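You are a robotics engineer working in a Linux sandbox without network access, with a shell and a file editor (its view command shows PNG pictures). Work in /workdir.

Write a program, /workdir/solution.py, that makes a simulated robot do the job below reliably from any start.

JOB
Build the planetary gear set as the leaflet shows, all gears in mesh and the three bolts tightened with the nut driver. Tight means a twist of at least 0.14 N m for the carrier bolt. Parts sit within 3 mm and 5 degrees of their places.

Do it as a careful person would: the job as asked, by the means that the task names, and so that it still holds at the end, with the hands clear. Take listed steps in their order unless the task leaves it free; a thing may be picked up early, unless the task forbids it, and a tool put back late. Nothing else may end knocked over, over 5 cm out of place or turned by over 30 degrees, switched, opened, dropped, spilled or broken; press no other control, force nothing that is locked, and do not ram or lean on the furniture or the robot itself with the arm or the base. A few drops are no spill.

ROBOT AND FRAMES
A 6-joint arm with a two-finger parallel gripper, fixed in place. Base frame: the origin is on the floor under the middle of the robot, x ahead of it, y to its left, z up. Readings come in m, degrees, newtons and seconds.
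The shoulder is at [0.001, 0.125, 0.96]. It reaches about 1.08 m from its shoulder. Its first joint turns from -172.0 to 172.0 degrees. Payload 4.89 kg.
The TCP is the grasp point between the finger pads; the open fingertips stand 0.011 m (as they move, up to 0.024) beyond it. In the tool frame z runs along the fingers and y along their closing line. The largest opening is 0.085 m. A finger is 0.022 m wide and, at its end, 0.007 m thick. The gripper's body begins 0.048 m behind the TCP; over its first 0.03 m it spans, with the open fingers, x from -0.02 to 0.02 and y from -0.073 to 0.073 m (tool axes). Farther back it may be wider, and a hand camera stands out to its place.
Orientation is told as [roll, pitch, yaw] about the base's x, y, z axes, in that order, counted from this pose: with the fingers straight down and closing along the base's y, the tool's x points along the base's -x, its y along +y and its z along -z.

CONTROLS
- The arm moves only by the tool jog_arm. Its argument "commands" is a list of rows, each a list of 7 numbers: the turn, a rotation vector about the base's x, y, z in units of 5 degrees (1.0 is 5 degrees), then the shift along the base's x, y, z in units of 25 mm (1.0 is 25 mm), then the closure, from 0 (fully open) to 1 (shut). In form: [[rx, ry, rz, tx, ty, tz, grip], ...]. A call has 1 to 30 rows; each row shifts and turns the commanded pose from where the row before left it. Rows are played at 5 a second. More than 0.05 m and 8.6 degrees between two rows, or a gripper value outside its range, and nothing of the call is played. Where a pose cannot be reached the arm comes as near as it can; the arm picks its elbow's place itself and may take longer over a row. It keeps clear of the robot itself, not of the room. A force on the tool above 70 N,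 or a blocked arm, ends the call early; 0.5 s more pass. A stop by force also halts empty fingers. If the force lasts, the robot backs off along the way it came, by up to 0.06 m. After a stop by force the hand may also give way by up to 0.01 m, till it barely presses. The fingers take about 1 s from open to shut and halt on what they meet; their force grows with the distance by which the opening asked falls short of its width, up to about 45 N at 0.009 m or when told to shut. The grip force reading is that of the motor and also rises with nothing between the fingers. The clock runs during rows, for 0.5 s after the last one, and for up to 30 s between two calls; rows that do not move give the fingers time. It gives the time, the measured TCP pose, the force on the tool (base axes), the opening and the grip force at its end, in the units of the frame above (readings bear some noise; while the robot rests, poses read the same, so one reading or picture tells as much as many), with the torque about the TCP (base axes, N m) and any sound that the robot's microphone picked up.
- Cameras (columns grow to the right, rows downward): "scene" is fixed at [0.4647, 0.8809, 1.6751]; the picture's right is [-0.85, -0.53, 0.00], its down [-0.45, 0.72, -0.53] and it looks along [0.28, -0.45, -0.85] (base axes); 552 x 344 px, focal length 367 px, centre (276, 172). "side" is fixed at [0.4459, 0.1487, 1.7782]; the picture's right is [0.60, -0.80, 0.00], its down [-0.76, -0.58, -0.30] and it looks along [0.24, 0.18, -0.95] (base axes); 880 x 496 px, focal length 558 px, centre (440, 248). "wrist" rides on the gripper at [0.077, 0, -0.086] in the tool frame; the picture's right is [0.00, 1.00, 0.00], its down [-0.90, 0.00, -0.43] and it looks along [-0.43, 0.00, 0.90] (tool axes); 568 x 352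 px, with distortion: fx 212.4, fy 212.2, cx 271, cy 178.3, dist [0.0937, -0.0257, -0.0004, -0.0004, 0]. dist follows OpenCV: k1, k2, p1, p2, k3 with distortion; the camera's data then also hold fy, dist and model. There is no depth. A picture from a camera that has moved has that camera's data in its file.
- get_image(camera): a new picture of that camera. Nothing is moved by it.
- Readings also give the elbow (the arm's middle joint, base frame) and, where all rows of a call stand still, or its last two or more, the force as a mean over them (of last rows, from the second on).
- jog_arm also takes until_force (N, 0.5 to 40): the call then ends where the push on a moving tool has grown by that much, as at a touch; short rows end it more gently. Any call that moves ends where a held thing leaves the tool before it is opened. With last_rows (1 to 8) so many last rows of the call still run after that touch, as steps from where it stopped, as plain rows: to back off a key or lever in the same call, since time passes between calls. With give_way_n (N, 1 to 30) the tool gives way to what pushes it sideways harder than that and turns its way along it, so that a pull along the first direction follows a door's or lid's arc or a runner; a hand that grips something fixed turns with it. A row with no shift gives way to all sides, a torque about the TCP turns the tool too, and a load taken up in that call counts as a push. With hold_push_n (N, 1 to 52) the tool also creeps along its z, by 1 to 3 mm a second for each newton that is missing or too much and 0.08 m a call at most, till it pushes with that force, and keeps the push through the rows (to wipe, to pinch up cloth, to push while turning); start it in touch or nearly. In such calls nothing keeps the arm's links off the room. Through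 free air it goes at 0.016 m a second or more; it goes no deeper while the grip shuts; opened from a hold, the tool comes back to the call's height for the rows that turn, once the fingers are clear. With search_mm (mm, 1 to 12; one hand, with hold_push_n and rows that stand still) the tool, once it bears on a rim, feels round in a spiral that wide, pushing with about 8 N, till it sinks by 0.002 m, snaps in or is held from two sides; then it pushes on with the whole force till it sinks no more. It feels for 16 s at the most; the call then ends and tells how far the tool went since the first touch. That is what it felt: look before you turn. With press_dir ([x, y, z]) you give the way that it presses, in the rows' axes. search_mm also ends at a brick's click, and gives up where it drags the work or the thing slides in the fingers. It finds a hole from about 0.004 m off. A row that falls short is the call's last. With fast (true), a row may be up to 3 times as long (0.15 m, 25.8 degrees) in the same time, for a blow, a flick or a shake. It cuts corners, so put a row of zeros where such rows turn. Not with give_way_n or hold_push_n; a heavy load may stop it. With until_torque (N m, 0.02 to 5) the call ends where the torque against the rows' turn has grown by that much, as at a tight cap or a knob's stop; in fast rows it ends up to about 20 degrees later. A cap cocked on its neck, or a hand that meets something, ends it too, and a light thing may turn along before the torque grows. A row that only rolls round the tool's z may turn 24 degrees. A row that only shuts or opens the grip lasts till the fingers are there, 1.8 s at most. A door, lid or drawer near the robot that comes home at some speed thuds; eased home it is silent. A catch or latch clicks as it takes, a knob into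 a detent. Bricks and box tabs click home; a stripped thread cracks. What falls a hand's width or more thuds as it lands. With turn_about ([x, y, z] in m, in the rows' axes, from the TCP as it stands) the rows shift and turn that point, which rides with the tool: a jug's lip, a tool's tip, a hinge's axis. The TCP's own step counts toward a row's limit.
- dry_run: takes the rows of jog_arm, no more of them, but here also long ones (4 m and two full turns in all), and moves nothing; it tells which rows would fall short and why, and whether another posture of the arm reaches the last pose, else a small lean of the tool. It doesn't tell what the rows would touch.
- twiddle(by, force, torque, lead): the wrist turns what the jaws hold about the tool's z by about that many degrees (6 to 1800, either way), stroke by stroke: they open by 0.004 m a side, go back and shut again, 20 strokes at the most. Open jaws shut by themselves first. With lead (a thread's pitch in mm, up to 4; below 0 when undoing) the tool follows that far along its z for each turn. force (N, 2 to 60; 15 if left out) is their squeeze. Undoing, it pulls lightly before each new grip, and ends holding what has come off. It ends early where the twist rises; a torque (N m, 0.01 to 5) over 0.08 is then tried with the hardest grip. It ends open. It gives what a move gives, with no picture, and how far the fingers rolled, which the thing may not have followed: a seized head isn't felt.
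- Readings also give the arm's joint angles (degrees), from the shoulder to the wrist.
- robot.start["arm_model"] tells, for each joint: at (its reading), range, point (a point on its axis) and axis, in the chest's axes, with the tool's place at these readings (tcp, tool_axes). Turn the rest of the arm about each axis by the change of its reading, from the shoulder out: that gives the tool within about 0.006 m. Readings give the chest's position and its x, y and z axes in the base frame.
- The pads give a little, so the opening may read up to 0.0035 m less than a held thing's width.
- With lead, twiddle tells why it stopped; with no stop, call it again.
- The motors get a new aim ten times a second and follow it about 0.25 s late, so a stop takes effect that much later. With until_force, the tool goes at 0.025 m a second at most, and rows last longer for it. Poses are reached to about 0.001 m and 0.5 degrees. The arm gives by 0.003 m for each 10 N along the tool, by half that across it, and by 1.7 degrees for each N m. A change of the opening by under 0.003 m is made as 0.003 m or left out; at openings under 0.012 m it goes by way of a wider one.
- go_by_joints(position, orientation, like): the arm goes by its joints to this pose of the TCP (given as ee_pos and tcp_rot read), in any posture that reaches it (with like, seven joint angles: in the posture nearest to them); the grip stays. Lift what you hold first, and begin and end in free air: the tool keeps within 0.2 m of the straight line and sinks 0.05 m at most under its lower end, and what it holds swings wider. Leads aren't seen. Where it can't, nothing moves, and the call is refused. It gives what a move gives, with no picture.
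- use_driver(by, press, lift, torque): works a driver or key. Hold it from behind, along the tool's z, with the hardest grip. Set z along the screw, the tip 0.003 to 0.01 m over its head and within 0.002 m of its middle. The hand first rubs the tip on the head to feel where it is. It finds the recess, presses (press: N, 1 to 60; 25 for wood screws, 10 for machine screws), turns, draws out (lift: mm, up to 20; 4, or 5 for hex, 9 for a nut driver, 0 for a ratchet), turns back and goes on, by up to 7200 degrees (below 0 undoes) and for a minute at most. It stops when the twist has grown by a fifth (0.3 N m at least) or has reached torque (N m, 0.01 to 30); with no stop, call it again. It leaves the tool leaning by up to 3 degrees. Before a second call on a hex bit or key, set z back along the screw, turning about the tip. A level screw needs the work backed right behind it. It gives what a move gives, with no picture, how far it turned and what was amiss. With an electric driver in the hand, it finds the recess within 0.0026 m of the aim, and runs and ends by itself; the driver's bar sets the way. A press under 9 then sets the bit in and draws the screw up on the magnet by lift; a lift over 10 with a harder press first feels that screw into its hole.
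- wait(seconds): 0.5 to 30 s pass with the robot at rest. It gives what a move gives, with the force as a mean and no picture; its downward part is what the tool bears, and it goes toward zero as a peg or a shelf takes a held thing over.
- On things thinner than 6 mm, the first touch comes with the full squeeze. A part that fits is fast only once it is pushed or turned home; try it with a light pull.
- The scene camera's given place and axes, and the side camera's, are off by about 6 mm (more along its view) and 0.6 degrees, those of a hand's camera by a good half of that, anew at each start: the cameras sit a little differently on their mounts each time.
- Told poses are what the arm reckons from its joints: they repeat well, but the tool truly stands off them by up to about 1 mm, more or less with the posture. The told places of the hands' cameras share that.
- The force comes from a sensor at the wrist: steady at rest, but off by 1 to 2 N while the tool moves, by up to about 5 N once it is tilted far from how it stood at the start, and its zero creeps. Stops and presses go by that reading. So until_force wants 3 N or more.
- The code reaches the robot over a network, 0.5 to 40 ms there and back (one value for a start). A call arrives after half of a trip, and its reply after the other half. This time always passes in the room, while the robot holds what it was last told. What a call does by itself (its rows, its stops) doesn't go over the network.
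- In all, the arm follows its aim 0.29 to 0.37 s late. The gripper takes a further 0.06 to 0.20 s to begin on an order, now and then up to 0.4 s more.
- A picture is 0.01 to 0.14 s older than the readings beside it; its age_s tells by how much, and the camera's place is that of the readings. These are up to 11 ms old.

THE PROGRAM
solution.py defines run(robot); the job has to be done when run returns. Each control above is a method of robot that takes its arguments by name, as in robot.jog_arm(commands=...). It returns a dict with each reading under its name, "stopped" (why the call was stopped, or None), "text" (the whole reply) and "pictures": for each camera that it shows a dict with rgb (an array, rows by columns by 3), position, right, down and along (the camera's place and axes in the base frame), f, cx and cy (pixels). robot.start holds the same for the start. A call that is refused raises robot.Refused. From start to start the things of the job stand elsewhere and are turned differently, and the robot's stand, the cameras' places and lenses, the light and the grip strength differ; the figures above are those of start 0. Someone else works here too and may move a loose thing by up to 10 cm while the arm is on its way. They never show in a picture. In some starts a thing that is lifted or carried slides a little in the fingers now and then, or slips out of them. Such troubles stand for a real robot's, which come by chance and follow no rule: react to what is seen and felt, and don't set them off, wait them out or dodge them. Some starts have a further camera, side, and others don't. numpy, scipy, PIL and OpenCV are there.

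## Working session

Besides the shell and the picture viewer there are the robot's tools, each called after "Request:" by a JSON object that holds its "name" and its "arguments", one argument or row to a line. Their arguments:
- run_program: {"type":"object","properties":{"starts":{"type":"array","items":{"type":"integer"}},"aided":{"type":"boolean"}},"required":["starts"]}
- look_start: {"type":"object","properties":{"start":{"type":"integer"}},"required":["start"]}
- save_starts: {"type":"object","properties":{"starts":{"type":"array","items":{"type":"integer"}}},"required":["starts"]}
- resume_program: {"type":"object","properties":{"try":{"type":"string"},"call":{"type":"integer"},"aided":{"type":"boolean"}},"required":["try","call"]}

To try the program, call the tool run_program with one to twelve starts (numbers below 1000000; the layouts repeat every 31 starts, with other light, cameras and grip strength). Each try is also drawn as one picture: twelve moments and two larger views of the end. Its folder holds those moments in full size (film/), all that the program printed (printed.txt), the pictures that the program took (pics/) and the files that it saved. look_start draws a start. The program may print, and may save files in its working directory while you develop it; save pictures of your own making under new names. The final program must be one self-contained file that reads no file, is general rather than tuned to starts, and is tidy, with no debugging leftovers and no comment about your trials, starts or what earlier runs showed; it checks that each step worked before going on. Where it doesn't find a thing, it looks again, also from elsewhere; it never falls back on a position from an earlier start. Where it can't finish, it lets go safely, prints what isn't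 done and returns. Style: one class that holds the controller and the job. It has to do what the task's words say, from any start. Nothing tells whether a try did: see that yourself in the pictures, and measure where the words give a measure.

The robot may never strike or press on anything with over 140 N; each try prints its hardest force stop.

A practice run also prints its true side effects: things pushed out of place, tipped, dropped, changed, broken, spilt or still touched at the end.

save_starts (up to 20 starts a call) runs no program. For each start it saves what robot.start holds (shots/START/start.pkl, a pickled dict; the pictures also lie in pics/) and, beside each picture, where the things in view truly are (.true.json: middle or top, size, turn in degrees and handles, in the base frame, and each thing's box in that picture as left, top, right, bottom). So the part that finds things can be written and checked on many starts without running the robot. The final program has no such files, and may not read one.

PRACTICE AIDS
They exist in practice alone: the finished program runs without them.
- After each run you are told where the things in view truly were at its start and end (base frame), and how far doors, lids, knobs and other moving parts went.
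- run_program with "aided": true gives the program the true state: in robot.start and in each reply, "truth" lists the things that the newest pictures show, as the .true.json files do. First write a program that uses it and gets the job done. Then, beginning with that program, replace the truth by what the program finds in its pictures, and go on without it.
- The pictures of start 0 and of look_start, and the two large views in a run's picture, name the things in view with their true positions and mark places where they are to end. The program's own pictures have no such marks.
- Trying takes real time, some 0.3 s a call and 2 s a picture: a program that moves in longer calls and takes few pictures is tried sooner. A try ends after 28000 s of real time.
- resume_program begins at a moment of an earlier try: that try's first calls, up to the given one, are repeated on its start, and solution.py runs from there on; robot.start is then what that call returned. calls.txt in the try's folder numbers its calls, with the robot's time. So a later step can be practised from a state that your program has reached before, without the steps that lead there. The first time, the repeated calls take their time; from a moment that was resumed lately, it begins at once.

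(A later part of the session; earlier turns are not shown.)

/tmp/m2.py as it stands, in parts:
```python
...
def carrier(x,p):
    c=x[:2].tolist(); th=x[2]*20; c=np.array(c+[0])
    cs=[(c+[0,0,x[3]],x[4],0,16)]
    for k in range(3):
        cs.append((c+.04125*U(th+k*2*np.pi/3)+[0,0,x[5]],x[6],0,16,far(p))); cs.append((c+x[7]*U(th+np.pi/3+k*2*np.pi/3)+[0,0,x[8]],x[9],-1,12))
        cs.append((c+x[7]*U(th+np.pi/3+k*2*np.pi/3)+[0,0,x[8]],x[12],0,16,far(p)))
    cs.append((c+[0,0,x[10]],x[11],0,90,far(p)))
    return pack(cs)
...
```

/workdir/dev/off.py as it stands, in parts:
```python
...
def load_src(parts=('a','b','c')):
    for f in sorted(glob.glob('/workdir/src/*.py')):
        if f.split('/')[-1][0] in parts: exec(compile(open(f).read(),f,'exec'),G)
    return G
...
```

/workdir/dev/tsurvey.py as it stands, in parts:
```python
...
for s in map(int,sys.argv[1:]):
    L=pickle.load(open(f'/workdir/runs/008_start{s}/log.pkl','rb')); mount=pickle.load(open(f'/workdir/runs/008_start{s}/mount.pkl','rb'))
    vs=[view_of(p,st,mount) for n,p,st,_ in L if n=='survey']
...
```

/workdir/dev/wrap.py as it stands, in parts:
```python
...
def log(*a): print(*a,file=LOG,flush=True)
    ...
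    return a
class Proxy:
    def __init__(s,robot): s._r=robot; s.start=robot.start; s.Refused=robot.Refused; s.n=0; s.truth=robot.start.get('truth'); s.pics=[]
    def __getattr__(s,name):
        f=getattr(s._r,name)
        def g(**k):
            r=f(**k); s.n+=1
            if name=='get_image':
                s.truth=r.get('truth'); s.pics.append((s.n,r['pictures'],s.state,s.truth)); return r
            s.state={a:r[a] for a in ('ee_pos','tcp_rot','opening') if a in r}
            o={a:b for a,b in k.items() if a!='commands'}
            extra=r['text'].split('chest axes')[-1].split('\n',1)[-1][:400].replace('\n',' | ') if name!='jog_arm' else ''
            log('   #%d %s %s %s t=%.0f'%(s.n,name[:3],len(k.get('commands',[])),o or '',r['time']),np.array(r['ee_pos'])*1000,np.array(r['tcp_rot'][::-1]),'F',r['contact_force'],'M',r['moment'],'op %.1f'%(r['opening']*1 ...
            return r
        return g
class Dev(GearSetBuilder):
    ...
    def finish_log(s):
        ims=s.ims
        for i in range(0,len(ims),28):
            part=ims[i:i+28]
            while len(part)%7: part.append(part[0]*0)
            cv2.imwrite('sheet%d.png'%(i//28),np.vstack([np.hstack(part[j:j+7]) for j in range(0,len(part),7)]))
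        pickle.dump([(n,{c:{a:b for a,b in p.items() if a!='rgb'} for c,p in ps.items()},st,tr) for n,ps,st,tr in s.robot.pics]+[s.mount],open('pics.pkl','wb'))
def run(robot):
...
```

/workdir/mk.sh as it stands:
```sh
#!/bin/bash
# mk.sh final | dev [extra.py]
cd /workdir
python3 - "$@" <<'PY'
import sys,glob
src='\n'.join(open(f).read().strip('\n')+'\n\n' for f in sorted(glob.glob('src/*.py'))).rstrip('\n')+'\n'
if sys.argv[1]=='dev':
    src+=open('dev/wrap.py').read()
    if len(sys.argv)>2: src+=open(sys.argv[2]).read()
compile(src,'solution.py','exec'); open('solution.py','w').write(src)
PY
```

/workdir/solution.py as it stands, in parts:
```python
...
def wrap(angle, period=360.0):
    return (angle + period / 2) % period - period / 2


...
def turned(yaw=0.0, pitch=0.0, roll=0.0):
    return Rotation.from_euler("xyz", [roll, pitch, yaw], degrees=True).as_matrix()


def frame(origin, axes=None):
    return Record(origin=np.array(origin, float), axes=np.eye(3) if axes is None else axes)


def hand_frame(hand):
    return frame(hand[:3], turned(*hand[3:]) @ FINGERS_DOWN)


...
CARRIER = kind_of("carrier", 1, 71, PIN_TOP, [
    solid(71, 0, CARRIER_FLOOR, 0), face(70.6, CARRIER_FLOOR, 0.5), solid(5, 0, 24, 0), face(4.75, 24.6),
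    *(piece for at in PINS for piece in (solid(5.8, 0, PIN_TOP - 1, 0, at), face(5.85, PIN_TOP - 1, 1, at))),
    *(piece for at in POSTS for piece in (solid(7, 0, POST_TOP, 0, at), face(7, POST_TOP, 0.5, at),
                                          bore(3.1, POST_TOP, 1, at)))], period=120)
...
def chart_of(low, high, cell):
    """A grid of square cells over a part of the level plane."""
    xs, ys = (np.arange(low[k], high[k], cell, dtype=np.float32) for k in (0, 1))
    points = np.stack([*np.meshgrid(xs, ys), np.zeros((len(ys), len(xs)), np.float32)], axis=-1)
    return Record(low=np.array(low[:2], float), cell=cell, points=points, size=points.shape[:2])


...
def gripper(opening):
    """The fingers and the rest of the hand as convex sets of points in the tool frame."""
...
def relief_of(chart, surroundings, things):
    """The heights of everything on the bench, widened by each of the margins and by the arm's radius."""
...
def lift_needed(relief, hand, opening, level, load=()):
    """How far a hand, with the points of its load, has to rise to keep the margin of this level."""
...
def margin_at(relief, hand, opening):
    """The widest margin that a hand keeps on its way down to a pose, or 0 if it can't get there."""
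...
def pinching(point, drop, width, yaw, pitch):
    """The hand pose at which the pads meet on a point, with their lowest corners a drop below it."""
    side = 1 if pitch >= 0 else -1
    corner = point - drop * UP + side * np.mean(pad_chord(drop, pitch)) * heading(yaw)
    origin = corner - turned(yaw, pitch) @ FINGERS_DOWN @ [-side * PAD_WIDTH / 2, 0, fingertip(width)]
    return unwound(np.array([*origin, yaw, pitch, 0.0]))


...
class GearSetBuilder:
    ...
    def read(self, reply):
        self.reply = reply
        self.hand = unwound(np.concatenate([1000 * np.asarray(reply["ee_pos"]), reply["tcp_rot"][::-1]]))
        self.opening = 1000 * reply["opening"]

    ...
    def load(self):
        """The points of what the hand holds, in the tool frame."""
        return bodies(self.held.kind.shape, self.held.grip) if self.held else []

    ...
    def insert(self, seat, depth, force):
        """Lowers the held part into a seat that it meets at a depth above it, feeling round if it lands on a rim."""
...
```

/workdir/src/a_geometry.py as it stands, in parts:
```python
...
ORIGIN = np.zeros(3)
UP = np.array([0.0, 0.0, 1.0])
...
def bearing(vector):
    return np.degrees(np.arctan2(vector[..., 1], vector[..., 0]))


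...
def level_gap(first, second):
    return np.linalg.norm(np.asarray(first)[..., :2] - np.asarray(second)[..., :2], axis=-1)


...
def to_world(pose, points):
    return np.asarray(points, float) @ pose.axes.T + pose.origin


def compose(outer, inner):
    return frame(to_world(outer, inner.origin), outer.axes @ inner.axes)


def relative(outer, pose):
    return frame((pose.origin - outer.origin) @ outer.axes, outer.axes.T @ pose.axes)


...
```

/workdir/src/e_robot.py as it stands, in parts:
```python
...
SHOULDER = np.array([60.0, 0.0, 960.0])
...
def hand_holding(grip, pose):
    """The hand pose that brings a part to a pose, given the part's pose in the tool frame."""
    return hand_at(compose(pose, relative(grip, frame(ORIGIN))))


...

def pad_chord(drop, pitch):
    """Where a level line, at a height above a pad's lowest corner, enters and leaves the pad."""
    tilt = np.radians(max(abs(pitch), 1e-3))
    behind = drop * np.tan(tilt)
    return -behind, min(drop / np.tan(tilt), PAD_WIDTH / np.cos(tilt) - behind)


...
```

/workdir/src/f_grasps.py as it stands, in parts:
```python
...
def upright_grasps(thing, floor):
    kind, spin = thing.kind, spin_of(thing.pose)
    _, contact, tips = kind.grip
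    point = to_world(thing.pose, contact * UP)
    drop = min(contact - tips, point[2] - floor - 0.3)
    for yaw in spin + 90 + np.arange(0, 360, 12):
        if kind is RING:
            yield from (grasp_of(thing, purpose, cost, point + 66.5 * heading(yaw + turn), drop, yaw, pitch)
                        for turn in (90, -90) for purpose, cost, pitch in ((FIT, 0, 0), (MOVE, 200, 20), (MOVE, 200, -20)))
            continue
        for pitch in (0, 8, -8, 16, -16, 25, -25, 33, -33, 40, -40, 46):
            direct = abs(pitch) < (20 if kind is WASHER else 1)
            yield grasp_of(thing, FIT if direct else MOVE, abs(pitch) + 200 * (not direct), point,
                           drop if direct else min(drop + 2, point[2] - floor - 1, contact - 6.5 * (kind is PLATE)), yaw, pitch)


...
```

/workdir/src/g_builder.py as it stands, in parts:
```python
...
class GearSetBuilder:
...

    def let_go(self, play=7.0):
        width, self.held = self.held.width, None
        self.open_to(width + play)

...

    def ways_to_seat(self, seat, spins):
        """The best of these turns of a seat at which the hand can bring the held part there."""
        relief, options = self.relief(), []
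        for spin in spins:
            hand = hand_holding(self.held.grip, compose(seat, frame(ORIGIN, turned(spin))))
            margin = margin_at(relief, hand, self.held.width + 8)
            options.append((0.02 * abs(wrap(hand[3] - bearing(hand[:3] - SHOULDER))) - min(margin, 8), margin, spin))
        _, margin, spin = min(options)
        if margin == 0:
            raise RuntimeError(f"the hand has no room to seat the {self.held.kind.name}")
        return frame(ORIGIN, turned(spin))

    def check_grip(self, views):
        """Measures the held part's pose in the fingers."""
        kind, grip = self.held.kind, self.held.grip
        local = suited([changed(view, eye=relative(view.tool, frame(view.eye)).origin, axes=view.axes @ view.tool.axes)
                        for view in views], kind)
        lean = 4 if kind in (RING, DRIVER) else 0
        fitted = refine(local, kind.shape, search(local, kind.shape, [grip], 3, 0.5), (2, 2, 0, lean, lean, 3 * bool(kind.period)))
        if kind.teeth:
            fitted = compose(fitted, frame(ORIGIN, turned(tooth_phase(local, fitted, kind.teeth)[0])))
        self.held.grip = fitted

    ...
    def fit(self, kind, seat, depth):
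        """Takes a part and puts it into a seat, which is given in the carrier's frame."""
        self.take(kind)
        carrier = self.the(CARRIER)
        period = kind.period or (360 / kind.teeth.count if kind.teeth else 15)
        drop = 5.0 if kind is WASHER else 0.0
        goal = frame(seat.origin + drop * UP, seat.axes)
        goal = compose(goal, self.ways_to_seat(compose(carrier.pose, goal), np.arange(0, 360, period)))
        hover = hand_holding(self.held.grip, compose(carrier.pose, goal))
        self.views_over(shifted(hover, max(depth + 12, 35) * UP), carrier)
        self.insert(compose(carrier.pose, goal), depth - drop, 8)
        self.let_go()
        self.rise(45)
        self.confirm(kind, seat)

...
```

```bash
cd /workdir; python3 - <<'E'
p='dev/wrap.py'; s=open(p).read()
s=s.replace("s.truth=robot.start.get('truth'); s.pics=[]","s.truth=robot.start.get('truth'); s.pics=[]; s.calls=[('start',{},strip(robot.start))]")
s=s.replace("            r=f(**k); s.n+=1\n","            r=f(**k); s.n+=1; s.calls.append((name,k,strip(r)))\n")
s=s.replace("class Proxy:","""def strip(r): return {**r,'pictures':{c:{a:b for a,b in p.items() if a!='rgb'} for c,p in r.get('pictures',{}).items()}}
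class Proxy:""")
s=s.replace("        pickle.dump([(n,{c:{a:b for a,b in p.items() if a!='rgb'} for c,p in ps.items()},st,tr) for n,ps,st,tr in s.robot.pics]+[s.mount],open('pics.pkl','wb'))","        pickle.dump(s.robot.calls,open('calls.pkl','wb')); pickle.dump(s.mount,open('mount.pkl','wb'))")
s=s.replace("s.truth=r.get('truth'); s.pics.append((s.n,r['pictures'],s.state,s.truth)); return r","s.truth=r.get('truth'); return r")
open(p,'w').write(s)
E
cat > dev/replay.py <<'E'
"""replay(run, upto=None, own=False) -> (G, d): plays recorded replies into the current code."""
import sys,os,glob,pickle,traceback,numpy as np
from PIL import Image
class End(BaseException): pass
def calls_of(run):
    run=glob.glob('/workdir/runs/'+run+'*')[0]
    calls=pickle.load(open(run+'/calls.pkl','rb'))
    files=sorted(glob.glob(run+'/pics/*_wrist.png'),key=lambda f:int(os.path.basename(f).split('_')[0]))
    i=0
    for name,k,r in calls:
        if r['pictures']:
            if 'wrist' in r['pictures']: stem=files[i][:-len('wrist.png')]; i+=1
            for c,p in r['pictures'].items(): p['file']=stem+c+'.png'
    return run,calls
def with_rgb(r):
    for p in r['pictures'].values(): p['rgb']=np.array(Image.open(p['file']).convert('RGB'))
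    return r
class Fake:
    class Refused(Exception): pass
    def __init__(s,calls,upto): s.calls=calls; s.i=0; s.start=with_rgb(calls[0][2]); s.upto=upto or len(calls)-1
    def __getattr__(s,name):
        def g(**k):
            s.i+=1
            if s.i>s.upto: print('END at',s.i,name); raise End()
            n,k0,r=s.calls[s.i]
            if n!=name: print('DIVERGED at',s.i,name,n); raise End()
            return with_rgb(r)
        return g
def code(run=None):
    src=open(run+'/solution.py').read() if run else '\n'.join(open(f).read() for f in sorted(glob.glob('/workdir/src/*.py')))+open('/workdir/dev/wrap.py').read()
    os.makedirs('/tmp/rp',exist_ok=True); os.chdir('/tmp/rp'); open('sol.py','w').write(src)
    G={'__name__':'sol'}; exec(compile(src,'/tmp/rp/sol.py','exec'),G); return G
def replay(run,upto=None,own=False,main=None):
    run,calls=calls_of(run); G=code(run if own else None)
    d=G['Dev'](Fake(calls,upto)); G['frames']=[]
    try: (main or G['main'])(d)
    except BaseException as e:
        if not isinstance(e,End): traceback.print_exc(limit=-3)
        tb=e.__traceback__; G['frames']={}
        while tb: G['frames'][tb.tb_frame.f_code.co_name]=tb.tb_frame.f_locals; tb=tb.tb_next
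    return G,d
E
cat > /tmp/t.py <<'E'
import sys; sys.path.insert(0,'/workdir/dev')
from replay import *
G=code(); globals().update(G)
chart=chart_of((500,0),(1000,500),2.0)
c=Record(kind=CARRIER,shape=CARRIER.shape,pose=frame([783,262,740],turned(178)))
R=relief_of(chart,np.full(chart.size,740,np.float32),[c])
for yaw in range(0,60,5):
    h=pinching(np.array([783,262,756.]),3.5,30,yaw,0); tool=hand_frame(h); parts=gripper(38)
    print(yaw,h,[round(float(lift_needed(R,h,38,l)),1) for l in range(4)], margin_at(R,h,38))
E
python3 /tmp/t.py
```

```text
0 [783.   262.   775.73   0.     0.     0.  ] [2.1, 7.4, 20.8, 20.8] 0
5 [783.   262.   775.73   5.     0.     0.  ] [2.1, 12.8, 20.8, 20.8] 0
10 [783.   262.   775.73  10.     0.     0.  ] [7.4, 9.8, 20.8, 20.8] 0
15 [783.   262.   775.73  15.     0.     0.  ] [4.4, 7.4, 20.8, 20.8] 0
20 [783.   262.   775.73  20.     0.     0.  ] [2.1, 9.8, 17.8, 20.8] 0
25 [783.   262.   775.73  25.     0.     0.  ] [4.4, 7.4, 12.8, 20.8] 0
30 [783.   262.   775.73  30.     0.     0.  ] [2.1, 9.8, 17.8, 20.8] 0
35 [783.   262.   775.73  35.     0.     0.  ] [2.1, 12.8, 20.8, 20.8] 0
40 [783.   262.   775.73  40.     0.     0.  ] [2.1, 9.8, 20.8, 20.8] 0
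45 [783.   262.   775.73  45.     0.     0.  ] [7.4, 7.4, 20.8, 20.8] 0
50 [783.   262.   775.73  50.     0.     0.  ] [7.4, 9.8, 20.8, 20.8] 0
55 [783.   262.   775.73  55.     0.     0.  ] [2.1, 7.4, 20.8, 20.8] 0
```

```bash
cd /workdir; python3 - <<'E'
p='src/g_builder.py'; s=open(p).read()
a=s.index('    def ways_to_seat'); b=s.index('    def check_grip')
s=s[:a]+'''    def way_to_seat(self, base, seat, spins):
        """A seat in a thing, turned by that one of the spins which leaves the hand the most room."""
        relief, opening, options = self.relief(without=base), self.held.width + 6, []
        for spin in spins:
            goal = compose(seat, frame(ORIGIN, turned(spin)))
            hand = hand_holding(self.held.grip, compose(base.pose, goal))
            margin = margin_at(relief, hand, opening)
            if margin:
                cost = crowding(base, hand, opening) + 1 / margin + 0.001 * abs(wrap(hand[3] - bearing(hand[:3] - SHOULDER)))
                options.append((cost, spin, goal))
        if not options:
            raise RuntimeError(f"the hand has no room to seat the {self.held.kind.name}")
        return min(options)[-1]

'''+s[b:]
s=s.replace('''        goal = frame(seat.origin + drop * UP, seat.axes)
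        goal = compose(goal, self.ways_to_seat(compose(carrier.pose, goal), np.arange(0, 360, period)))
''','''        goal = self.way_to_seat(carrier, frame(seat.origin + drop * UP, seat.axes), np.arange(0, 360, period))
''')
s=s.replace("if kind.teeth else 15)","if kind.teeth else 5)")
s=s.replace("def let_go(self, play=7.0)","def let_go(self, play=6.0)")
open(p,'w').write(s)
p='src/e_robot.py'; s=open(p).read()
s=s.replace('''def pad_chord(''','''def crowding(thing, hand, opening):
    """A measure of how near the hand comes to the round pieces of a thing; a touch counts as 1."""
    parts = gripper(round(opening))
    points = to_world(relative(thing.pose, hand_frame(hand)), np.vstack([*parts.fingers, *parts.linkage, parts.body]))
    total = 0.0
    for piece in (piece for piece in thing.shape if piece.bottom is not None and piece.radius):
        radii = level_gap(points, piece.middle)
        total += np.exp(-np.max([radii - piece.radius, piece.inner - radii, points[:, 2] - piece.top], axis=0).min() / 3)
    return total


def pad_chord(''')
open(p,'w').write(s)
p='src/f_grasps.py'; s=open(p).read()
s=s.replace("for yaw in spin + 90 + np.arange(0, 360, 12):","for yaw in spin + np.arange(0, 360, 12):")
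open(p,'w').write(s)
E
./mk.sh dev
```

```text
(no output)
```

Request:
{"name": "run_program", "arguments": {
  "starts": [3],
  "aided": true
}}

```text
start 3: the program ran to its end; ended at 441 s after 283 calls; force stops 0; side effects: none; picture: runs/012_start3/film.png
truly, at the start (base frame, m): planet carrier middle [0.783, 0.262, 0.757], turned 178.0 degrees; bronze thrust washer middle [0.618, 0.552, 0.759], turned -90.0 degrees; bronze thrust washer middle [0.618, 0.504, 0.759], turned -90.0 degrees; bronze thrust washer middle [0.618, 0.456, 0.759], turned -90.0 degrees; bronze thrust washer middle [0.618, 0.408, 0.759], turned -90.0 degrees; needle bearing middle [0.558, 0.329, 0.749], turned -16.0 degrees; planet gear middle [0.593, -0.068, 0.749], turned 86.0 degrees; needle bearing middle [0.511, 0.498, 0.749], turned 105.0 degrees; planet gear middle [0.496, 0.294, 0.749], turned -22.0 degrees; needle bearing middle [0.469, 0.443, 0.749], turned 78.0 degrees; planet gear middle [0.517, -0.142, 0.749], turned 116.0 degrees; sun gear middle [0.484, 0.573, 0.768], turned 33.0 degrees; ring gear middle [0.716, 0.068, 0.756], turned -39.0 degrees; carrier plate middle [0.744, 0.467, 0.75], turned 18.0 degrees; thrust bearing middle [0.5, 0.187, 0.745], turned -69.0 degrees; carrier bolt middle [0.777, 0.621, 0.747], turned 134.0 degrees
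truly, at the end (base frame, m): planet carrier middle [0.782, 0.262, 0.757], turned 177.0 degrees; bronze thrust washer middle [0.8, 0.225, 0.751], turned -174.0 degrees; bronze thrust washer middle [0.74, 0.264, 0.751], turned -144.0 degrees; bronze thrust washer middle [0.804, 0.297, 0.751], turned -134.0 degrees; bronze thrust washer middle [0.782, 0.262, 0.751], turned -134.0 degrees; needle bearing middle [0.804, 0.297, 0.761], turned -20.0 degrees; planet gear middle [0.8, 0.225, 0.761], turned 32.0 degrees; needle bearing middle [0.801, 0.225, 0.761], turned 131.0 degrees; planet gear middle [0.74, 0.264, 0.761], turned -63.0 degrees; needle bearing middle [0.74, 0.264, 0.761], turned 51.0 degrees; planet gear middle [0.804, 0.297, 0.761], turned 129.0 degrees; sun gear middle [0.485, 0.572, 0.768], turned 33.0 degrees; ring gear middle [0.716, 0.068, 0.756], turned -39.0 degrees; carrier plate middle [0.744, 0.467, 0.75], turned 18.0 degrees; thrust bearing middle [0.5, 0.187, 0.745], turned -69.0 degrees; carrier bolt middle [0.777, 0.621, 0.747], turned 134.0 degrees
ening); super().pick(thing,g)
                                                                                             ~~~~~~~~~~~~^^^^^^^^^
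  File "solution.py", line 1082, in pick
    raise RuntimeError(f"the fingers missed the {thing.kind.name}")
RuntimeError: the fingers missed the sun gear
```

```bash
cd /workdir; cat > dev/lg.sh <<'E'
#!/bin/bash
# lg.sh RUN : key lines
grep -v '^   #' /workdir/runs/$1*/log.txt | grep -v '^STOCK' | cut -c1-200
E
chmod +x dev/lg.sh; dev/lg.sh 012 | head -70; grep -n "until_force" runs/012_start3/log.txt | cut -c1-230 | tail -32
```

```text
CALIBRATED [ 0.95 -0.27  0.59  0.02  0.02  0.13] 739.7532013438731
MEASURE #32 bronze washer 0.87 [618.15 408.53 758.77] moved [ 0.19  0.19 -0.07] lean 0.0 spin 0.0 TRUE d=[ 0.15  0.53 -0.23] tilt 0 
PICK #32 bronze washer fit cost 1.7 [618.15 408.53 778.51  72.     0.     0.  ] 42
GRIP #41 bronze washer [-1.72  0.3  21.14] change [-0.21  0.3   0.  ] [0. 0. 0.] score 0.92 TRUE d=[0.89 0.55 0.16] tilt 0 
MEASURE #41 carrier 0.68 [782.87 262.57 757.09] moved [ 0.06  0.28 -0.05] lean 0.0 spin 57.3 TRUE d=[-0.13  0.57  0.09] tilt 0 dyaw -0.7
CONFIRM #47 bronze washer 1 TRUE d=[-0.33  0.36 -0.41] tilt 0  real 70s
MEASURE #52 bronze washer 0.81 [618.09 456.38 759.24] moved [-0.09  0.08  0.56] lean 0.0 spin 0.0 TRUE d=[0.09 0.38 0.24] tilt 0 
PICK #52 bronze washer fit cost 1.7 [618.09 456.38 778.97  72.     0.     0.  ] 42
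GRIP #61 bronze washer [-1.08  0.37 20.27] change [0.34 0.37 0.  ] [0. 0. 0.] score 0.92 TRUE d=[0.31 0.29 0.93] tilt 0 
MEASURE #61 carrier 0.78 [782.58 262.56 757.07] moved [-0.09  0.2  -0.01] lean 0.0 spin 57.4 TRUE d=[-0.42  0.56  0.07] tilt 0 dyaw -0.6
CONFIRM #68 bronze washer 2 TRUE d=[ 0.19  0.14 -0.43] tilt 0  real 97s
MEASURE #73 bronze washer 0.78 [617.61 504.81 758.89] moved [-0.55  0.6   0.06] lean 0.0 spin 0.0 TRUE d=[-0.39  0.81 -0.11] tilt 0 
PICK #73 bronze washer fit cost 1.1 [617.61 504.81 778.62  48.     0.     0.  ] 42
GRIP #82 bronze washer [-0.54  0.39 20.71] change [0.14 0.39 0.  ] [0. 0. 0.] score 0.77 TRUE d=[0.32 0.34 0.39] tilt 0 
MEASURE #82 carrier 0.61 [782.62 262.63 757.47] moved [-0.19  0.14  0.4 ] lean 0.0 spin 57.3 TRUE d=[-0.38  0.63  0.47] tilt 0 dyaw -0.7
CONFIRM #87 bronze washer 3 TRUE d=[ 0.79 -0.41 -0.03] tilt 0  real 120s
MEASURE #92 bronze washer 0.89 [617.62 552.51 759.11] moved [-0.5   0.28  0.11] lean 0.0 spin 0.0 TRUE d=[-0.38  0.51  0.11] tilt 0 
PICK #92 bronze washer fit cost 1.1 [617.62 552.51 778.85  48.     0.     0.  ] 42
GRIP #101 bronze washer [-1.    0.53 19.88] change [-0.15  0.52  0.  ] [0. 0. 0.] score 0.90 TRUE d=[ 0.39  0.72 -0.19] tilt 0 
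MEASURE #101 carrier 0.78 [782.84 262.64 757.2 ] moved [-0.18  0.45 -0.27] lean 0.0 spin 57.4 TRUE d=[-0.16  0.64  0.2 ] tilt 0 dyaw -0.6
CONFIRM #108 bronze washer 4 TRUE d=[-0.19  0.93 -0.3 ] tilt 0  real 148s
MEASURE #113 needle bearing 0.83 [557.88 329.36 749.72] moved [-0.42 -1.34  1.79] lean 0.0 spin 0.0 TRUE d=[-0.12  0.36  0.72] tilt 0 
PICK #113 needle bearing fit cost 0.1 [557.88 329.36 768.63  36.     0.     0.  ] 30
GRIP #122 needle bearing [-0.68  0.75 26.77] change [0.17 0.73 0.  ] [0. 0. 0.] score 0.71 TRUE d=[-0.57  0.4   1.63] tilt 0 
MEASURE #122 carrier 0.79 [782.47 262.57 757.26] moved [-0.33  0.04  0.06] lean 0.0 spin 57.5 TRUE d=[-0.53  0.57  0.26] tilt 0 dyaw -0.5
CONFIRM #129 needle bearing 5 TRUE d=[-0.27  0.44 -0.24] tilt 0  real 172s
MEASURE #134 needle bearing 0.83 [468.58 443.06 751.21] moved [ 0.2  -0.34  2.77] lean 0.0 spin 0.0 TRUE d=[-0.42  0.06  2.21] tilt 0 
PICK #134 needle bearing fit cost 0.0 [468.58 443.06 770.11  48.     0.     0.  ] 30
GRIP #143 needle bearing [-0.84  0.63 27.19] change [0.64 0.65 0.  ] [0. 0. 0.] score 0.66 TRUE d=[-0.76  0.52  2.51] tilt 0 
MEASURE #143 carrier 0.76 [782.41 262.53 758.  ] moved [-0.07 -0.17  0.73] lean 0.0 spin 57.3 TRUE d=[-0.59  0.53  1.  ] tilt 0 dyaw -0.7
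CONFIRM #189 needle bearing 6 TRUE d=[-0.51  0.73  0.5 ] tilt 0  real 245s
MEASURE #194 needle bearing 0.78 [511.3  498.54 749.46] moved [1.27 0.37 0.25] lean 0.0 spin 0.0 TRUE d=[0.3  0.54 0.46] tilt 0 
PICK #194 needle bearing fit cost 2.0 [511.3  498.54 768.37  -0.     0.     0.  ] 30
GRIP #203 needle bearing [-0.14  0.88 27.24] change [0.41 0.9  0.  ] [0. 0. 0.] score 0.73 TRUE d=[0.42 0.58 0.36] tilt 0 
MEASURE #203 carrier 0.74 [781.61 262.82 757.39] moved [-0.09  0.07 -0.61] lean 0.0 spin 57.2 TRUE d=[-0.39  0.82  0.39] tilt 0 dyaw 0.2
CONFIRM #209 needle bearing 7 TRUE d=[-0.38  0.56 -0.11] tilt 0  real 273s
MEASURE #214 planet gear 0.78 [ 517.5  -141.66  748.72] moved [0.34 0.29 0.05] lean 0.0 spin -4.2 TRUE d=[ 0.5   0.34 -0.28] tilt 0 dyaw -0.2
PICK #214 planet gear fit cost 0.0 [ 517.5  -141.66  765.71  -16.15    0.      0.  ] 53.5
GRIP #223 planet gear [ 0.51  0.19 25.08] change [0.19 0.19 0.  ] [0.  0.  0.4] score 0.82 TRUE d=[-0.4   0.17 -0.38] tilt 0 dyaw -0.6
MEASURE #223 carrier 0.71 [781.5  262.79 757.64] moved [-0.38  0.49  0.25] lean 0.0 spin 57.0 TRUE d=[-0.5   0.79  0.64] tilt 0 dyaw 0.0
CONFIRM #230 planet gear 8 TRUE d=[-0.17  0.2   0.14] tilt 0 dyaw 0.0 real 301s
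MEASURE #235 planet gear 0.78 [495.48 293.95 749.28] moved [-0.29  0.46  0.35] lean 0.0 spin 2.4 TRUE d=[-0.52 -0.05  0.28] tilt 0 dyaw 0.4
PICK #235 planet gear fit cost 0.1 [495.48 293.95 766.26  38.39   0.     0.  ] 53.5
GRIP #244 planet gear [-2.71  0.6  24.53] change [0.37 0.6  0.  ] [0.   0.   1.01] score 0.82 TRUE d=[-0.02  0.33  0.17] tilt 0 dyaw 0.1
MEASURE #244 carrier 0.59 [781.54 262.79 757.92] moved [0.16 0.19 0.29] lean 0.0 spin 57.0 TRUE d=[-0.46  0.79  0.92] tilt 0 dyaw -0.0
CONFIRM #251 planet gear 9 TRUE d=[0.19 0.79 0.42] tilt 0 dyaw -0.7 real 328s
MEASURE #256 planet gear 0.80 [593.46 -67.55 748.63] moved [ 0.39  0.41 -0.36] lean 0.0 spin -10.3 TRUE d=[ 0.46  0.45 -0.37] tilt 0 dyaw -0.3
PICK #256 planet gear fit cost 0.1 [593.46 -67.55 765.61 -10.3    0.     0.  ] 53.5
GRIP #265 planet gear [ 1.12  0.47 24.17] change [0.48 0.47 0.  ] [ 0.    0.   -1.74] score 0.73 TRUE d=[0.2  0.73 0.23] tilt 0 dyaw 1.3
MEASURE #265 carrier 0.75 [782.07 262.54 757.53] moved [ 0.72  0.4  -0.4 ] lean 0.0 spin 56.8 TRUE d=[0.07 0.54 0.53] tilt 0 dyaw -0.2
CONFIRM #272 planet gear 10 TRUE d=[0.48 0.73 0.03] tilt 0 dyaw 0.8 real 357s
MEASURE #277 sun gear 0.70 [482.43 572.52 769.37] moved [-2.36 -1.8   2.45] lean 0.0 spin -6.3 TRUE d=[-1.57 -0.48  1.37] tilt 0 dyaw 0.7
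PICK #277 sun gear fit cost 0.0 [482.43 572.52 797.22  53.71   0.     0.  ] 31.4
Traceback (most recent call last):
  File "solution.py", line 1353, in run
    try: main(d)
         ~~~~^^^
  File "solution.py", line 1358, in main
    def main(d): d.build()
                 ~~~~~~~^^
  File "solution.py", line 1253, in build
    self.fit(kind, seat, depth)
    ~~~~~~~~^^^^^^^^^^^^^^^^^^^
  File "solution.py", line 1215, in fit
    self.take(kind)
    ~~~~~~~~~^^^^^^
  File "solution.py", line 1137, in take
    self.pick(thing, grasp)
    ~~~~~~~~~^^^^^^^^^^^^^^
  File "solution.py", line 1314, in pick
25:   #35 jog 16 {'until_force': 5.0} t=77 [616.9 407.3 778.8] [72.1 -0.2 -0.2] F [-0.2, -0.6, 0.1] M [0.08, -0.03, 0.0] op 42.4 0.0    
34:   #44 jog 5 {'until_force': 8} t=89 [781.7 261.4 774.3] [29.6  0.  -0.2] F [-0.3, -0.2, -0.4] M [0.05, -0.06, 0.01] op 29.6 36.3    
45:   #55 jog 15 {'until_force': 5.0} t=105 [616.6 455.3 778.4] [72.2 -0.2  0. ] F [-0.3, -0.5, 0.1] M [0.06, -0.05, 0.0] op 42.4 0.0    
55:   #65 jog 9 {'until_force': 8} t=120 [804.2 296.8 774.4] [29.6 -0.3  0. ] F [-0.6, -0.3, 2.2] M [0.0, -0.02, -0.01] op 29.6 37.1    
66:   #76 jog 15 {'until_force': 5.0} t=137 [617.  504.5 778.4] [48.2  0.1 -0.1] F [0.1, -0.4, -0.1] M [0.04, 0.0, -0.01] op 42.0 0.1    
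74:   #84 jog 9 {'until_force': 8} t=149 [741.  264.1 774.1] [-4.3  0.1 -0.3] F [0.8, -0.2, 0.2] M [0.05, 0.06, 0.01] op 30.0 37.2    
85:   #95 jog 15 {'until_force': 5.0} t=166 [617.8 551.2 778. ] [47.9  0.  -0.2] F [-0.4, -0.6, 0.3] M [0.09, -0.07, -0.01] op 42.4 0.0    
95:   #105 jog 9 {'until_force': 8} t=181 [801.4 226.2 774.1] [-34.8   0.   -0.2] F [-0.2, -0.3, 2.6] M [0.05, -0.02, -0.01] op 30.0 37.1    
106:   #116 jog 15 {'until_force': 5.0} t=197 [558.2 327.4 767.6] [35.9 -0.1 -0.1] F [0.2, -0.6, -0.1] M [0.08, 0.01, 0.0] op 30.4 0.2    
116:   #126 jog 10 {'until_force': 8} t=212 [804.5 296.3 779.6] [33.4  0.   0. ] F [-1.8, -0.9, 7.1] M [0.03, 0.01, 0.0] op 17.5 36.9    
127:   #137 jog 15 {'until_force': 5.0} t=229 [468.4 441.3 769.3] [47.9  0.1  0.1] F [-0.1, -0.3, -0.3] M [0.04, -0.03, 0.01] op 29.6 0.1    
137:   #147 jog 10 {'until_force': 8} t=242 [741.  263.5 802.5] [20.2  0.   0.1] F [-0.5, -0.1, -0.4] M [0.02, -0.07, 0.0] op 17.5 37.0 stopped in row 4: the force on the tool changed by as much as was asked; the commanded pose no
142:   #152 jog 10 {'until_force': 8} t=248 [741.7 263.2 802.3] [20.3  0.   0.1] F [-0.2, -0.4, -0.1] M [0.05, -0.05, -0.02] op 17.5 36.7 stopped in row 4: the force on the tool changed by as much as was asked; the commanded pose 
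147:   #157 jog 10 {'until_force': 8} t=254 [740.6 263.7 794. ] [20.3 -0.1  0.1] F [-0.2, -0.4, 0.5] M [0.01, -0.11, 0.01] op 17.5 36.8 stopped in row 7: the force on the tool changed by as much as was asked; the commanded pose no
152:   #162 jog 10 {'until_force': 8} t=261 [739.9 263.6 781.2] [20.3 -0.1  0.1] F [-2.2, -0.1, 6.6] M [-0.04, -0.08, 0.0] op 17.5 36.7    
157:   #167 jog 10 {'until_force': 8} t=267 [740.6 263.4 801.7] [20.3  0.   0.2] F [-0.1, 0.6, -0.6] M [0.02, 0.05, 0.0] op 17.5 36.7 stopped in row 4: the force on the tool changed by as much as was asked; the commanded pose now 
162:   #172 jog 10 {'until_force': 8} t=272 [742.  263.8 802.4] [20.3  0.   0.1] F [-0.2, 0.1, 0.0] M [0.01, -0.01, -0.01] op 17.5 36.9 stopped in row 4: the force on the tool changed by as much as was asked; the commanded pose no
167:   #177 jog 10 {'until_force': 8} t=278 [741.5 264.6 802.3] [20.3  0.   0.1] F [-0.1, 0.0, 0.0] M [0.02, -0.02, 0.0] op 17.5 36.7 stopped in row 5: the force on the tool changed by as much as was asked; the commanded pose now 
172:   #182 jog 10 {'until_force': 8} t=284 [740.  263.9 792.3] [20.3 -0.1  0.1] F [0.6, -0.7, -0.9] M [-0.01, -0.07, 0.01] op 17.5 36.5 stopped in row 7: the force on the tool changed by as much as was asked; the commanded pose n
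176:   #186 jog 10 {'until_force': 8} t=290 [739.3 263.8 781. ] [20.3 -0.3  0.1] F [1.6, 1.4, 5.0] M [0.04, -0.14, 0.01] op 17.5 37.0    
187:   #197 jog 15 {'until_force': 5.0} t=307 [510.9 496.7 768.7] [0.  0.1 0.1] F [0.1, -0.1, -0.2] M [0.04, 0.0, 0.0] op 29.6 0.1    
196:   #206 jog 10 {'until_force': 8} t=321 [800.9 225.2 779.6] [27.1  0.1  0.1] F [-1.6, 0.4, 4.9] M [-0.01, -0.06, 0.02] op 17.5 36.8    
207:   #217 jog 15 {'until_force': 5.0} t=339 [ 516.7 -144.7  765.3] [-16.1   0.1  -0.1] F [0.1, 0.0, -0.2] M [0.0, 0.0, 0.0] op 53.6 0.2    
217:   #227 jog 10 {'until_force': 8} t=356 [804.2 296.5 777. ] [-2.6  0.   0.1] F [-1.3, -0.7, 3.3] M [0.02, -0.05, -0.01] op 41.6 35.9    
228:   #238 jog 15 {'until_force': 5.0} t=372 [495.2 289.4 764.6] [38.3 -0.1 -0.1] F [0.0, -0.5, -0.3] M [0.06, -0.01, 0.0] op 53.6 0.0    
238:   #248 jog 10 {'until_force': 8} t=387 [737.6 264.6 776.6] [-2.  -0.1 -0.1] F [-1.7, -0.7, 5.6] M [0.02, -0.03, 0.0] op 41.6 35.8    
249:   #259 jog 16 {'until_force': 5.0} t=404 [593.3 -72.1 763.6] [-10.3   0.    0.1] F [-0.2, -0.1, 0.2] M [0.02, -0.04, 0.0] op 53.6 0.1    
259:   #269 jog 10 {'until_force': 8} t=419 [800.6 224.3 775.8] [-65.   0.   0.] F [0.7, -0.2, 0.5] M [0.05, -0.01, 0.01] op 41.6 37.2 stopped in row 10: the force on the tool changed by as much as was asked; the commanded pose no
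270:   #280 jog 15 {'until_force': 5.0} t=436 [480.9 567.5 797.6] [53.9  0.1 -0.1] F [0.3, 0.2, -0.3] M [-0.03, 0.03, -0.01] op 31.6 0.1    
```

View /workdir/runs/012_start3/sheet1.png

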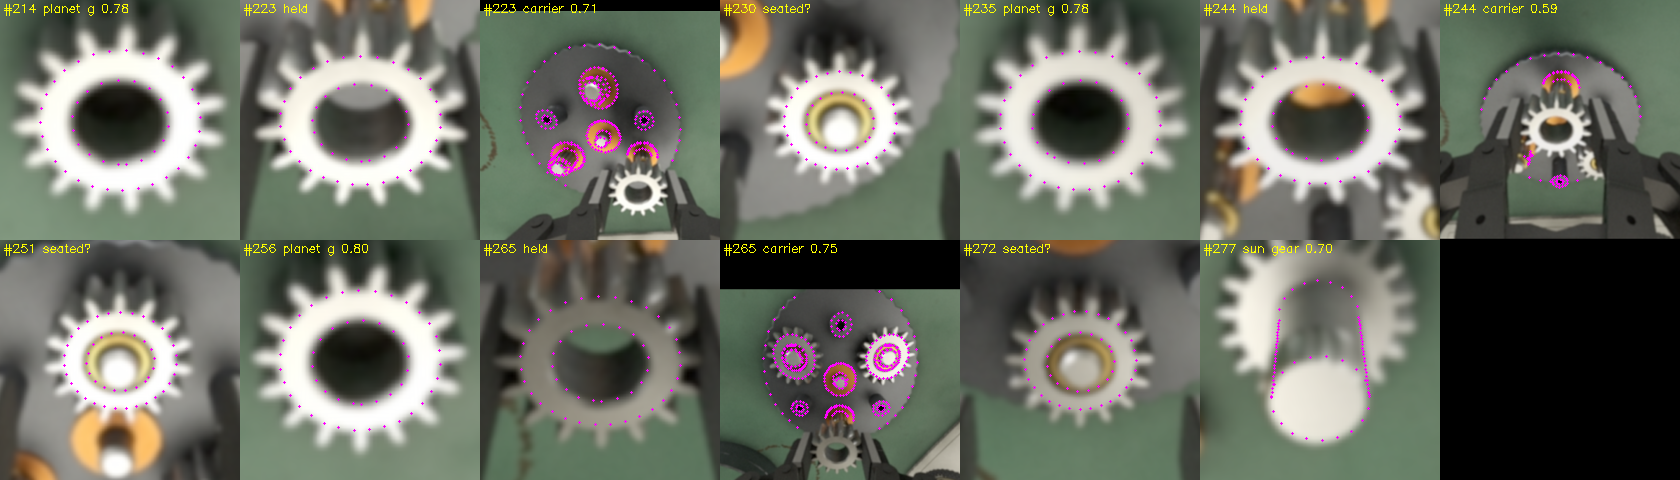

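```bash
cd /workdir; sed -n '264,276p' runs/012_start3/log.txt | cut -c1-250; sed -n '133,150p' runs/012_start3/log.txt | cut -c1-330; ls runs/012_start3/*.pkl; ls runs/012_start3/pics | tail -4; tail -5 runs/012_start3/calls.txt
```

```text
   #274 jog 20  t=428 [523.4 614.4 849. ] [48.   0.1 -0.2] F [0.3, 0.1, -0.2] M [-0.01, 0.01, -0.01] op 50.8 0.1    
   #276 jog 6  t=430 [483.6 569.6 838.9] [47.9  0.1 -0.2] F [-0.2, 0.4, 0.0] M [-0.04, -0.04, 0.0] op 50.4 0.0    
MEASURE #277 sun gear 0.70 [482.43 572.52 769.37] moved [-2.36 -1.8   2.45] lean 0.0 spin -6.3 TRUE d=[-1.57 -0.48  1.37] tilt 0 dyaw 0.7
PICK #277 sun gear fit cost 0.0 [482.43 572.52 797.22  53.71   0.     0.  ] 31.4
   #278 jog 1  t=432 [483.6 569.6 839. ] [47.9  0.1 -0.1] F [-0.1, 0.4, 0.1] M [-0.04, -0.02, -0.01] op 31.6 0.2    
   #279 jog 2  t=433 [481.1 567.8 839. ] [53.9  0.1 -0.1] F [0.1, 0.3, -0.6] M [-0.04, 0.01, -0.01] op 31.6 0.0    
   #280 jog 15 {'until_force': 5.0} t=436 [480.9 567.5 797.6] [53.9  0.1 -0.1] F [0.3, 0.2, -0.3] M [-0.03, 0.03, -0.01] op 31.6 0.1    
   #281 jog 1  t=438 [480.9 567.5 797.7] [53.9  0.1 -0.1] F [-0.3, 0.7, -0.2] M [-0.02, 0.03, -0.01] op 22.0 36.9    
   #282 jog 1  t=439 [480.9 567.5 797.7] [53.9  0.1 -0.1] F [-0.1, 0.2, -0.4] M [-0.03, -0.03, -0.01] op 31.2 0.0    
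   #283 jog 4  t=441 [481.1 567.6 837.3] [53.9  0.1 -0.1] F [-0.3, 0.3, -0.7] M [-0.05, -0.07, -0.03] op 31.2 0.1    
Traceback (most recent call last):
  File "solution.py", line 1353, in run
    try: main(d)
MEASURE #143 carrier 0.76 [782.41 262.53 758.  ] moved [-0.07 -0.17  0.73] lean 0.0 spin 57.3 TRUE d=[-0.59  0.53  1.  ] tilt 0 dyaw -0.7
   #144 jog 2  t=239 [740.5 260.6 804.4] [20.2  0.   0.1] F [-0.1, -0.3, -0.3] M [0.03, -0.03, -0.02] op 17.5 36.5    
   #145 jog 2  t=240 [740.2 263.  804.4] [20.3  0.   0.1] F [0.2, -0.1, -0.5] M [0.02, 0.02, -0.02] op 17.5 36.5    
   #146 jog 2  t=241 [740.8 263.5 804.3] [20.3  0.   0.1] F [0.1, -0.3, -0.4] M [0.05, 0.0, -0.01] op 17.5 36.9    
   #147 jog 10 {'until_force': 8} t=242 [741.  263.5 802.5] [20.2  0.   0.1] F [-0.5, -0.1, -0.4] M [0.02, -0.07, 0.0] op 17.5 37.0 stopped in row 4: the force on the tool changed by as much as was asked; the commanded pose now lies on the row's line, as far along as the tool got   
   #148 jog 2  t=243 [741.  263.5 805.5] [20.3  0.   0.1] F [-0.1, -0.4, -0.6] M [0.06, -0.03, -0.01] op 17.5 36.6    
   #149 jog 2  t=244 [742.  261.4 805.3] [20.2  0.   0.1] F [-0.1, -0.2, -0.4] M [0.01, -0.02, 0.0] op 17.5 37.0    
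   #150 jog 2  t=245 [741.4 262.5 805.4] [20.3  0.   0.1] F [0.1, -0.3, -0.7] M [0.04, 0.0, -0.01] op 17.5 36.9    
   #151 jog 2  t=246 [741.7 263.5 805.5] [20.3  0.   0.1] F [-0.7, 0.1, -0.6] M [-0.03, -0.12, -0.01] op 17.5 36.8    
   #152 jog 10 {'until_force': 8} t=248 [741.7 263.2 802.3] [20.3  0.   0.1] F [-0.2, -0.4, -0.1] M [0.05, -0.05, -0.02] op 17.5 36.7 stopped in row 4: the force on the tool changed by as much as was asked; the commanded pose now lies on the row's line, as far along as the tool got   
   #153 jog 2  t=249 [741.5 263.5 805.5] [20.3  0.   0.1] F [-0.2, -0.8, -1.1] M [0.11, -0.04, -0.02] op 17.5 36.8    
   #154 jog 2  t=250 [741.2 262.1 805.5] [20.2  0.   0.1] F [-0.2, -0.1, -0.8] M [0.01, -0.05, -0.01] op 17.5 36.9    
   #155 jog 2  t=251 [740.3 264.  805.7] [20.3  0.   0.1] F [0.0, -0.2, -0.7] M [0.04, -0.02, -0.01] op 17.5 37.3    
   #156 jog 2  t=252 [740.4 263.9 805.6] [20.3  0.   0.1] F [-0.1, -0.1, -0.3] M [0.02, -0.03, 0.0] op 17.5 36.9    
   #157 jog 10 {'until_force': 8} t=254 [740.6 263.7 794. ] [20.3 -0.1  0.1] F [-0.2, -0.4, 0.5] M [0.01, -0.11, 0.01] op 17.5 36.8 stopped in row 7: the force on the tool changed by as much as was asked; the commanded pose now lies on the row's line, as far along as the tool got   
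   #158 jog 2  t=255 [740.5 264.3 805.3] [20.3  0.   0.1] F [0.0, -0.1, -0.6] M [0.02, -0.03, -0.03] op 17.5 37.1    
   #159 jog 2  t=256 [739.7 261.2 805.4] [20.2  0.   0.1] F [0.2, 0.2, -0.4] M [-0.03, 0.01, -0.01] op 17.5 36.5    
   #160 jog 2  t=257 [739.1 262.5 805.4] [20.3  0.   0.1] F [0.1, 0.4, -0.1] M [-0.07, 0.0, -0.01] op 17.5 36.8    
runs/012_start3/calls.pkl
runs/012_start3/ck108.pkl
runs/012_start3/ck129.pkl
runs/012_start3/ck189.pkl
runs/012_start3/ck209.pkl
runs/012_start3/ck230.pkl
runs/012_start3/ck251.pkl
runs/012_start3/ck272.pkl
runs/012_start3/ck47.pkl
runs/012_start3/ck68.pkl
runs/012_start3/ck87.pkl
runs/012_start3/mount.pkl
313_wrist.json
313_wrist.png
315_wrist.json
315_wrist.png
279 432.9 s jog_arm
280 436.5 s jog_arm
281 438.0 s jog_arm
282 439.3 s jog_arm
283 440.7 s jog_arm
```

```bash
cd /workdir; cat > /tmp/t.py <<'E'
import pickle,numpy as np
np.set_printoptions(precision=2,suppress=True,linewidth=200)
C=pickle.load(open('runs/012_start3/calls.pkl','rb'))
a=np.array(C[0][2]['ee_pos'])*1000; print(a); b=a.round(); c=a.round()
for i,(n,k,r) in enumerate(C[1:135],1):
    if n!='jog_arm': continue
    rows=np.array(k['commands'])[:,3:6]*25
    a=a+rows.sum(0); b=(b+rows.sum(0)).round()
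    for w in rows: c=(c+w).round()
    p=np.array(r['ee_pos'])*1000
    print(i,len(rows),p,'sum',p-a,'percall',p-b,'perrow',p-c)
print(C[44][2]['text'])
E
python3 /tmp/t.py | awk 'NR%2==0 || NR>100' | head -90
```

```text
1 1 [ 345.8  402.  1087. ] sum [0. 0. 0.] percall [-0.2  0.   0. ] perrow [-0.2  0.   0. ]
4 10 [730.3 418.2 970.5] sum [ 0.34 -0.44  0.5 ] percall [ 0.3 -0.8  0.5] perrow [-4.7  0.2  4.5]
8 19 [478.1 669.5 970.3] sum [-0.54 -0.46  0.3 ] percall [-0.9 -0.5  0.3] perrow [-1.9  1.5  4.3]
12 15 [551.9  86.2 970. ] sum [-0.5  -0.62  0.  ] percall [-0.1 -0.8  0. ] perrow [ 0.9 -2.8  4. ]
16 11 [782.  262.  870.7] sum [-0.87  0.36  0.47] percall [0.  0.  0.7] perrow [ 4.  -9.   2.7]
20 13 [782.2 260.8 809.3] sum [-0.67 -0.84 -0.93] percall [ 0.2 -1.2 -0.7] perrow [  4.2 -11.2  -6.7]
24 13 [782.  261.1 809.5] sum [-0.87 -0.54 -0.73] percall [ 0.  -0.9 -0.5] perrow [  4.  -10.9  -6.5]
28 1 [767.  274.1 829.3] sum [-0.57 -0.42 -0.93] percall [ 0.  -0.9 -0.7] perrow [ 7.  -6.9 -4.7]
31 7 [617.1 407.4 823.5] sum [-0.86 -0.95 -0.08] percall [-0.9 -0.6  0.5] perrow [  0.1 -10.6  -1.5]
34 5 [617.1 407.4 823.5] sum [-1.05 -1.13 -0.08] percall [-0.9 -0.6  0.5] perrow [  0.1 -10.6  -1.5]
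36 1 [616.8 407.3 778.9] sum [-1.35 -1.23  0.39] percall [-1.2 -0.7  0.9] perrow [ -0.2 -10.7   1.9]
38 13 [832.6 290.  820.8] sum [-0.94 -1.26  0.04] percall [-0.4 -1.   0.8] perrow [ -0.4 -11.    0.8]
42 2 [780.1 260.4 788.7] sum [-1.32 -1.1  -0.02] percall [-0.9 -0.6  0.7] perrow [ -1.9 -10.6  -0.3]
44 5 [781.7 261.4 774.3] sum [-0.69 -0.89  0.08] percall [-0.3 -0.6  0.3] perrow [ -1.3 -10.6   0.3]
46 5 [781.4 261.3 819.2] sum [-0.99 -0.99 -0.02] percall [-0.6 -0.7  0.2] perrow [ -1.6 -10.7   1.2]
49 14 [634.8 512.3 833.5] sum [-1.92 -1.06  0.09] percall [-1.2 -0.7  0.5] perrow [ 1.8 -9.7  4.5]
53 1 [616.4 455.2 823.5] sum [-1.78 -1.1   0.09] percall [-0.6 -0.8  0.5] perrow [ 1.4 -9.8  3.5]
55 15 [616.6 455.3 778.4] sum [-1.49 -1.08 -0.57] percall [-0.4 -0.7 -0.6] perrow [ 1.6 -9.7  3.4]
57 3 [616.4 455.2 793.4] sum [-1.69 -1.18 -0.57] percall [-0.6 -0.8 -0.6] perrow [ 1.4 -9.8  3.4]
60 7 [802.5 295.4 811.2] sum [-1.02 -1.03 -0.65] percall [-0.5 -0.6 -0.8] perrow [-1.5 -9.6  2.2]
63 2 [803.5 295.7 797.6] sum [-1.53 -1.42 -0.24] percall [-0.5 -1.3 -0.4] perrow [ -1.5 -10.3   2.6]
65 9 [804.2 296.8 774.4] sum [-1.17 -0.81  1.06] percall [ 0.2 -0.2  0.4] perrow [-0.8 -9.2  6.4]
67 5 [803.9 296.8 818.4] sum [-1.47 -0.81  0.06] percall [-0.1 -0.2 -0.6] perrow [-1.1 -9.2  6.4]
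70 15 [635.6 560.4 833.3] sum [-1.11 -0.87 -0.27] percall [ 0.6 -0.6 -0.7] perrow [-4.4 -9.6  9.3]
74 1 [617.1 503.8 823.7] sum [-1.07 -0.41  0.13] percall [ 1.1 -0.2 -0.3] perrow [-4.9 -9.2  8.7]
76 15 [617.  504.5 778.4] sum [-0.61 -0.31 -0.22] percall [ 2.  -0.5 -0.6] perrow [-5.  -8.5  8.4]
78 3 [617.2 504.5 793. ] sum [-0.41 -0.31 -0.62] percall [ 2.2 -0.5 -1. ] perrow [-4.8 -8.5  7. ]
81 6 [740.8 264.1 812.1] sum [-0.17 -0.53 -0.19] percall [ 2.8 -0.9 -0.9] perrow [ -8.2 -10.9   8.1]
84 9 [741.  264.1 774.1] sum [ 0.12 -0.12 -0.08] percall [ 3.  -0.9  0.1] perrow [ -8.  -10.9  11.1]
86 5 [740.2 263.8 818.9] sum [-0.68 -0.42 -0.28] percall [ 2.2 -1.2 -0.1] perrow [ -8.8 -11.2  11.9]
89 16 [666.  586.4 833.2] sum [-0.66 -1.1  -0.53] percall [ 2.  -1.6 -0.8] perrow [-11.  -12.6  13.2]
93 1 [617.5 551.2 823.4] sum [-0.62 -1.03 -0.33] percall [ 2.5 -1.8 -0.6] perrow [-11.5 -11.8  12.4]
95 15 [617.8 551.2 778. ] sum [ 0.18 -1.31 -0.85] percall [ 2.8 -1.8 -1. ] perrow [-11.2 -11.8  12. ]
97 3 [617.4 551.1 793.2] sum [-0.22 -1.41 -0.65] percall [ 2.4 -1.9 -0.8] perrow [-11.6 -11.9  11.2]
100 6 [801.3 224.9 811.7] sum [-0.45 -1.43 -0.16] percall [ 2.3 -2.1 -0.3] perrow [-17.7 -12.1  11.7]
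103 2 [800.4 225.7 796.8] sum [-0.42 -1.66 -0.79] percall [ 2.4 -2.3 -1.2] perrow [-17.6 -12.3  10.8]
105 9 [801.4 226.2 774.1] sum [ 0.3  -1.54  1.01] percall [ 3.4 -1.8  0.1] perrow [-16.6 -11.8  15.1]
107 5 [800.9 226.  817.6] sum [-0.2  -1.74 -0.49] percall [ 2.9 -2.  -1.4] perrow [-17.1 -12.   14.6]
110 14 [606.3 363.9 821.4] sum [-0.55 -2.07 -0.44] percall [ 2.3 -2.1 -1.6] perrow [-21.7 -14.1  15.4]
114 1 [558.6 328.8 811.5] sum [ 0.29 -1.9  -0.34] percall [ 3.6 -2.2 -1.5] perrow [-21.4 -13.2  14.5]
116 15 [558.2 327.4 767.6] sum [ 0.32 -1.96 -1.03] percall [ 3.2 -2.6 -2.4] perrow [-21.8 -13.6  15.6]
118 3 [558.  327.7 783.1] sum [ 0.12 -1.66 -0.53] percall [ 3.  -2.3 -1.9] perrow [-22.  -13.3  15.1]
121 6 [803.3 294.4 813.4] sum [-0.94 -2.43 -0.08] percall [ 2.3 -2.6 -1.6] perrow [-26.7 -14.6  15.4]
124 2 [803.7 295.9 804.2] sum [-1.17 -2.37 -0.34] percall [ 2.7 -3.1 -1.8] perrow [-26.3 -15.1  15.2]
126 10 [804.5 296.3 779.6] sum [-0.95 -2.26  2.56] percall [ 2.5 -2.7  1.6] perrow [-26.5 -14.7  20.6]
128 5 [804.7 296.5 820.8] sum [-0.75 -2.06 -1.24] percall [ 2.7 -2.5 -2.2] perrow [-26.3 -14.5  17.8]
131 16 [508.2 486.  820.7] sum [-0.33 -1.99 -1.64] percall [ 3.2 -2.  -2.3] perrow [-22.8 -17.   17.7]
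time: 89.2
tcp_rot: [-0.2, 0.0, 29.6]
moment: [0.05, -0.06, 0.01]
opening: 0.0296
grasp_force: 36.3
joint angles: [9.9, 50.4, 0.0, 72.8, 123.3, 90.2, -19.7]
elbow: [0.3811, 0.063, 1.2309]
joints allow a turn about the tool's z of: [190.0, -150.0]
chest position: [0.0001, -0.0, 0.9599]
chest axes: [[1.0, 0.0, 0.0], [0.0, 1.0, 0.0], [0.0, 0.0, 1.0]]
```

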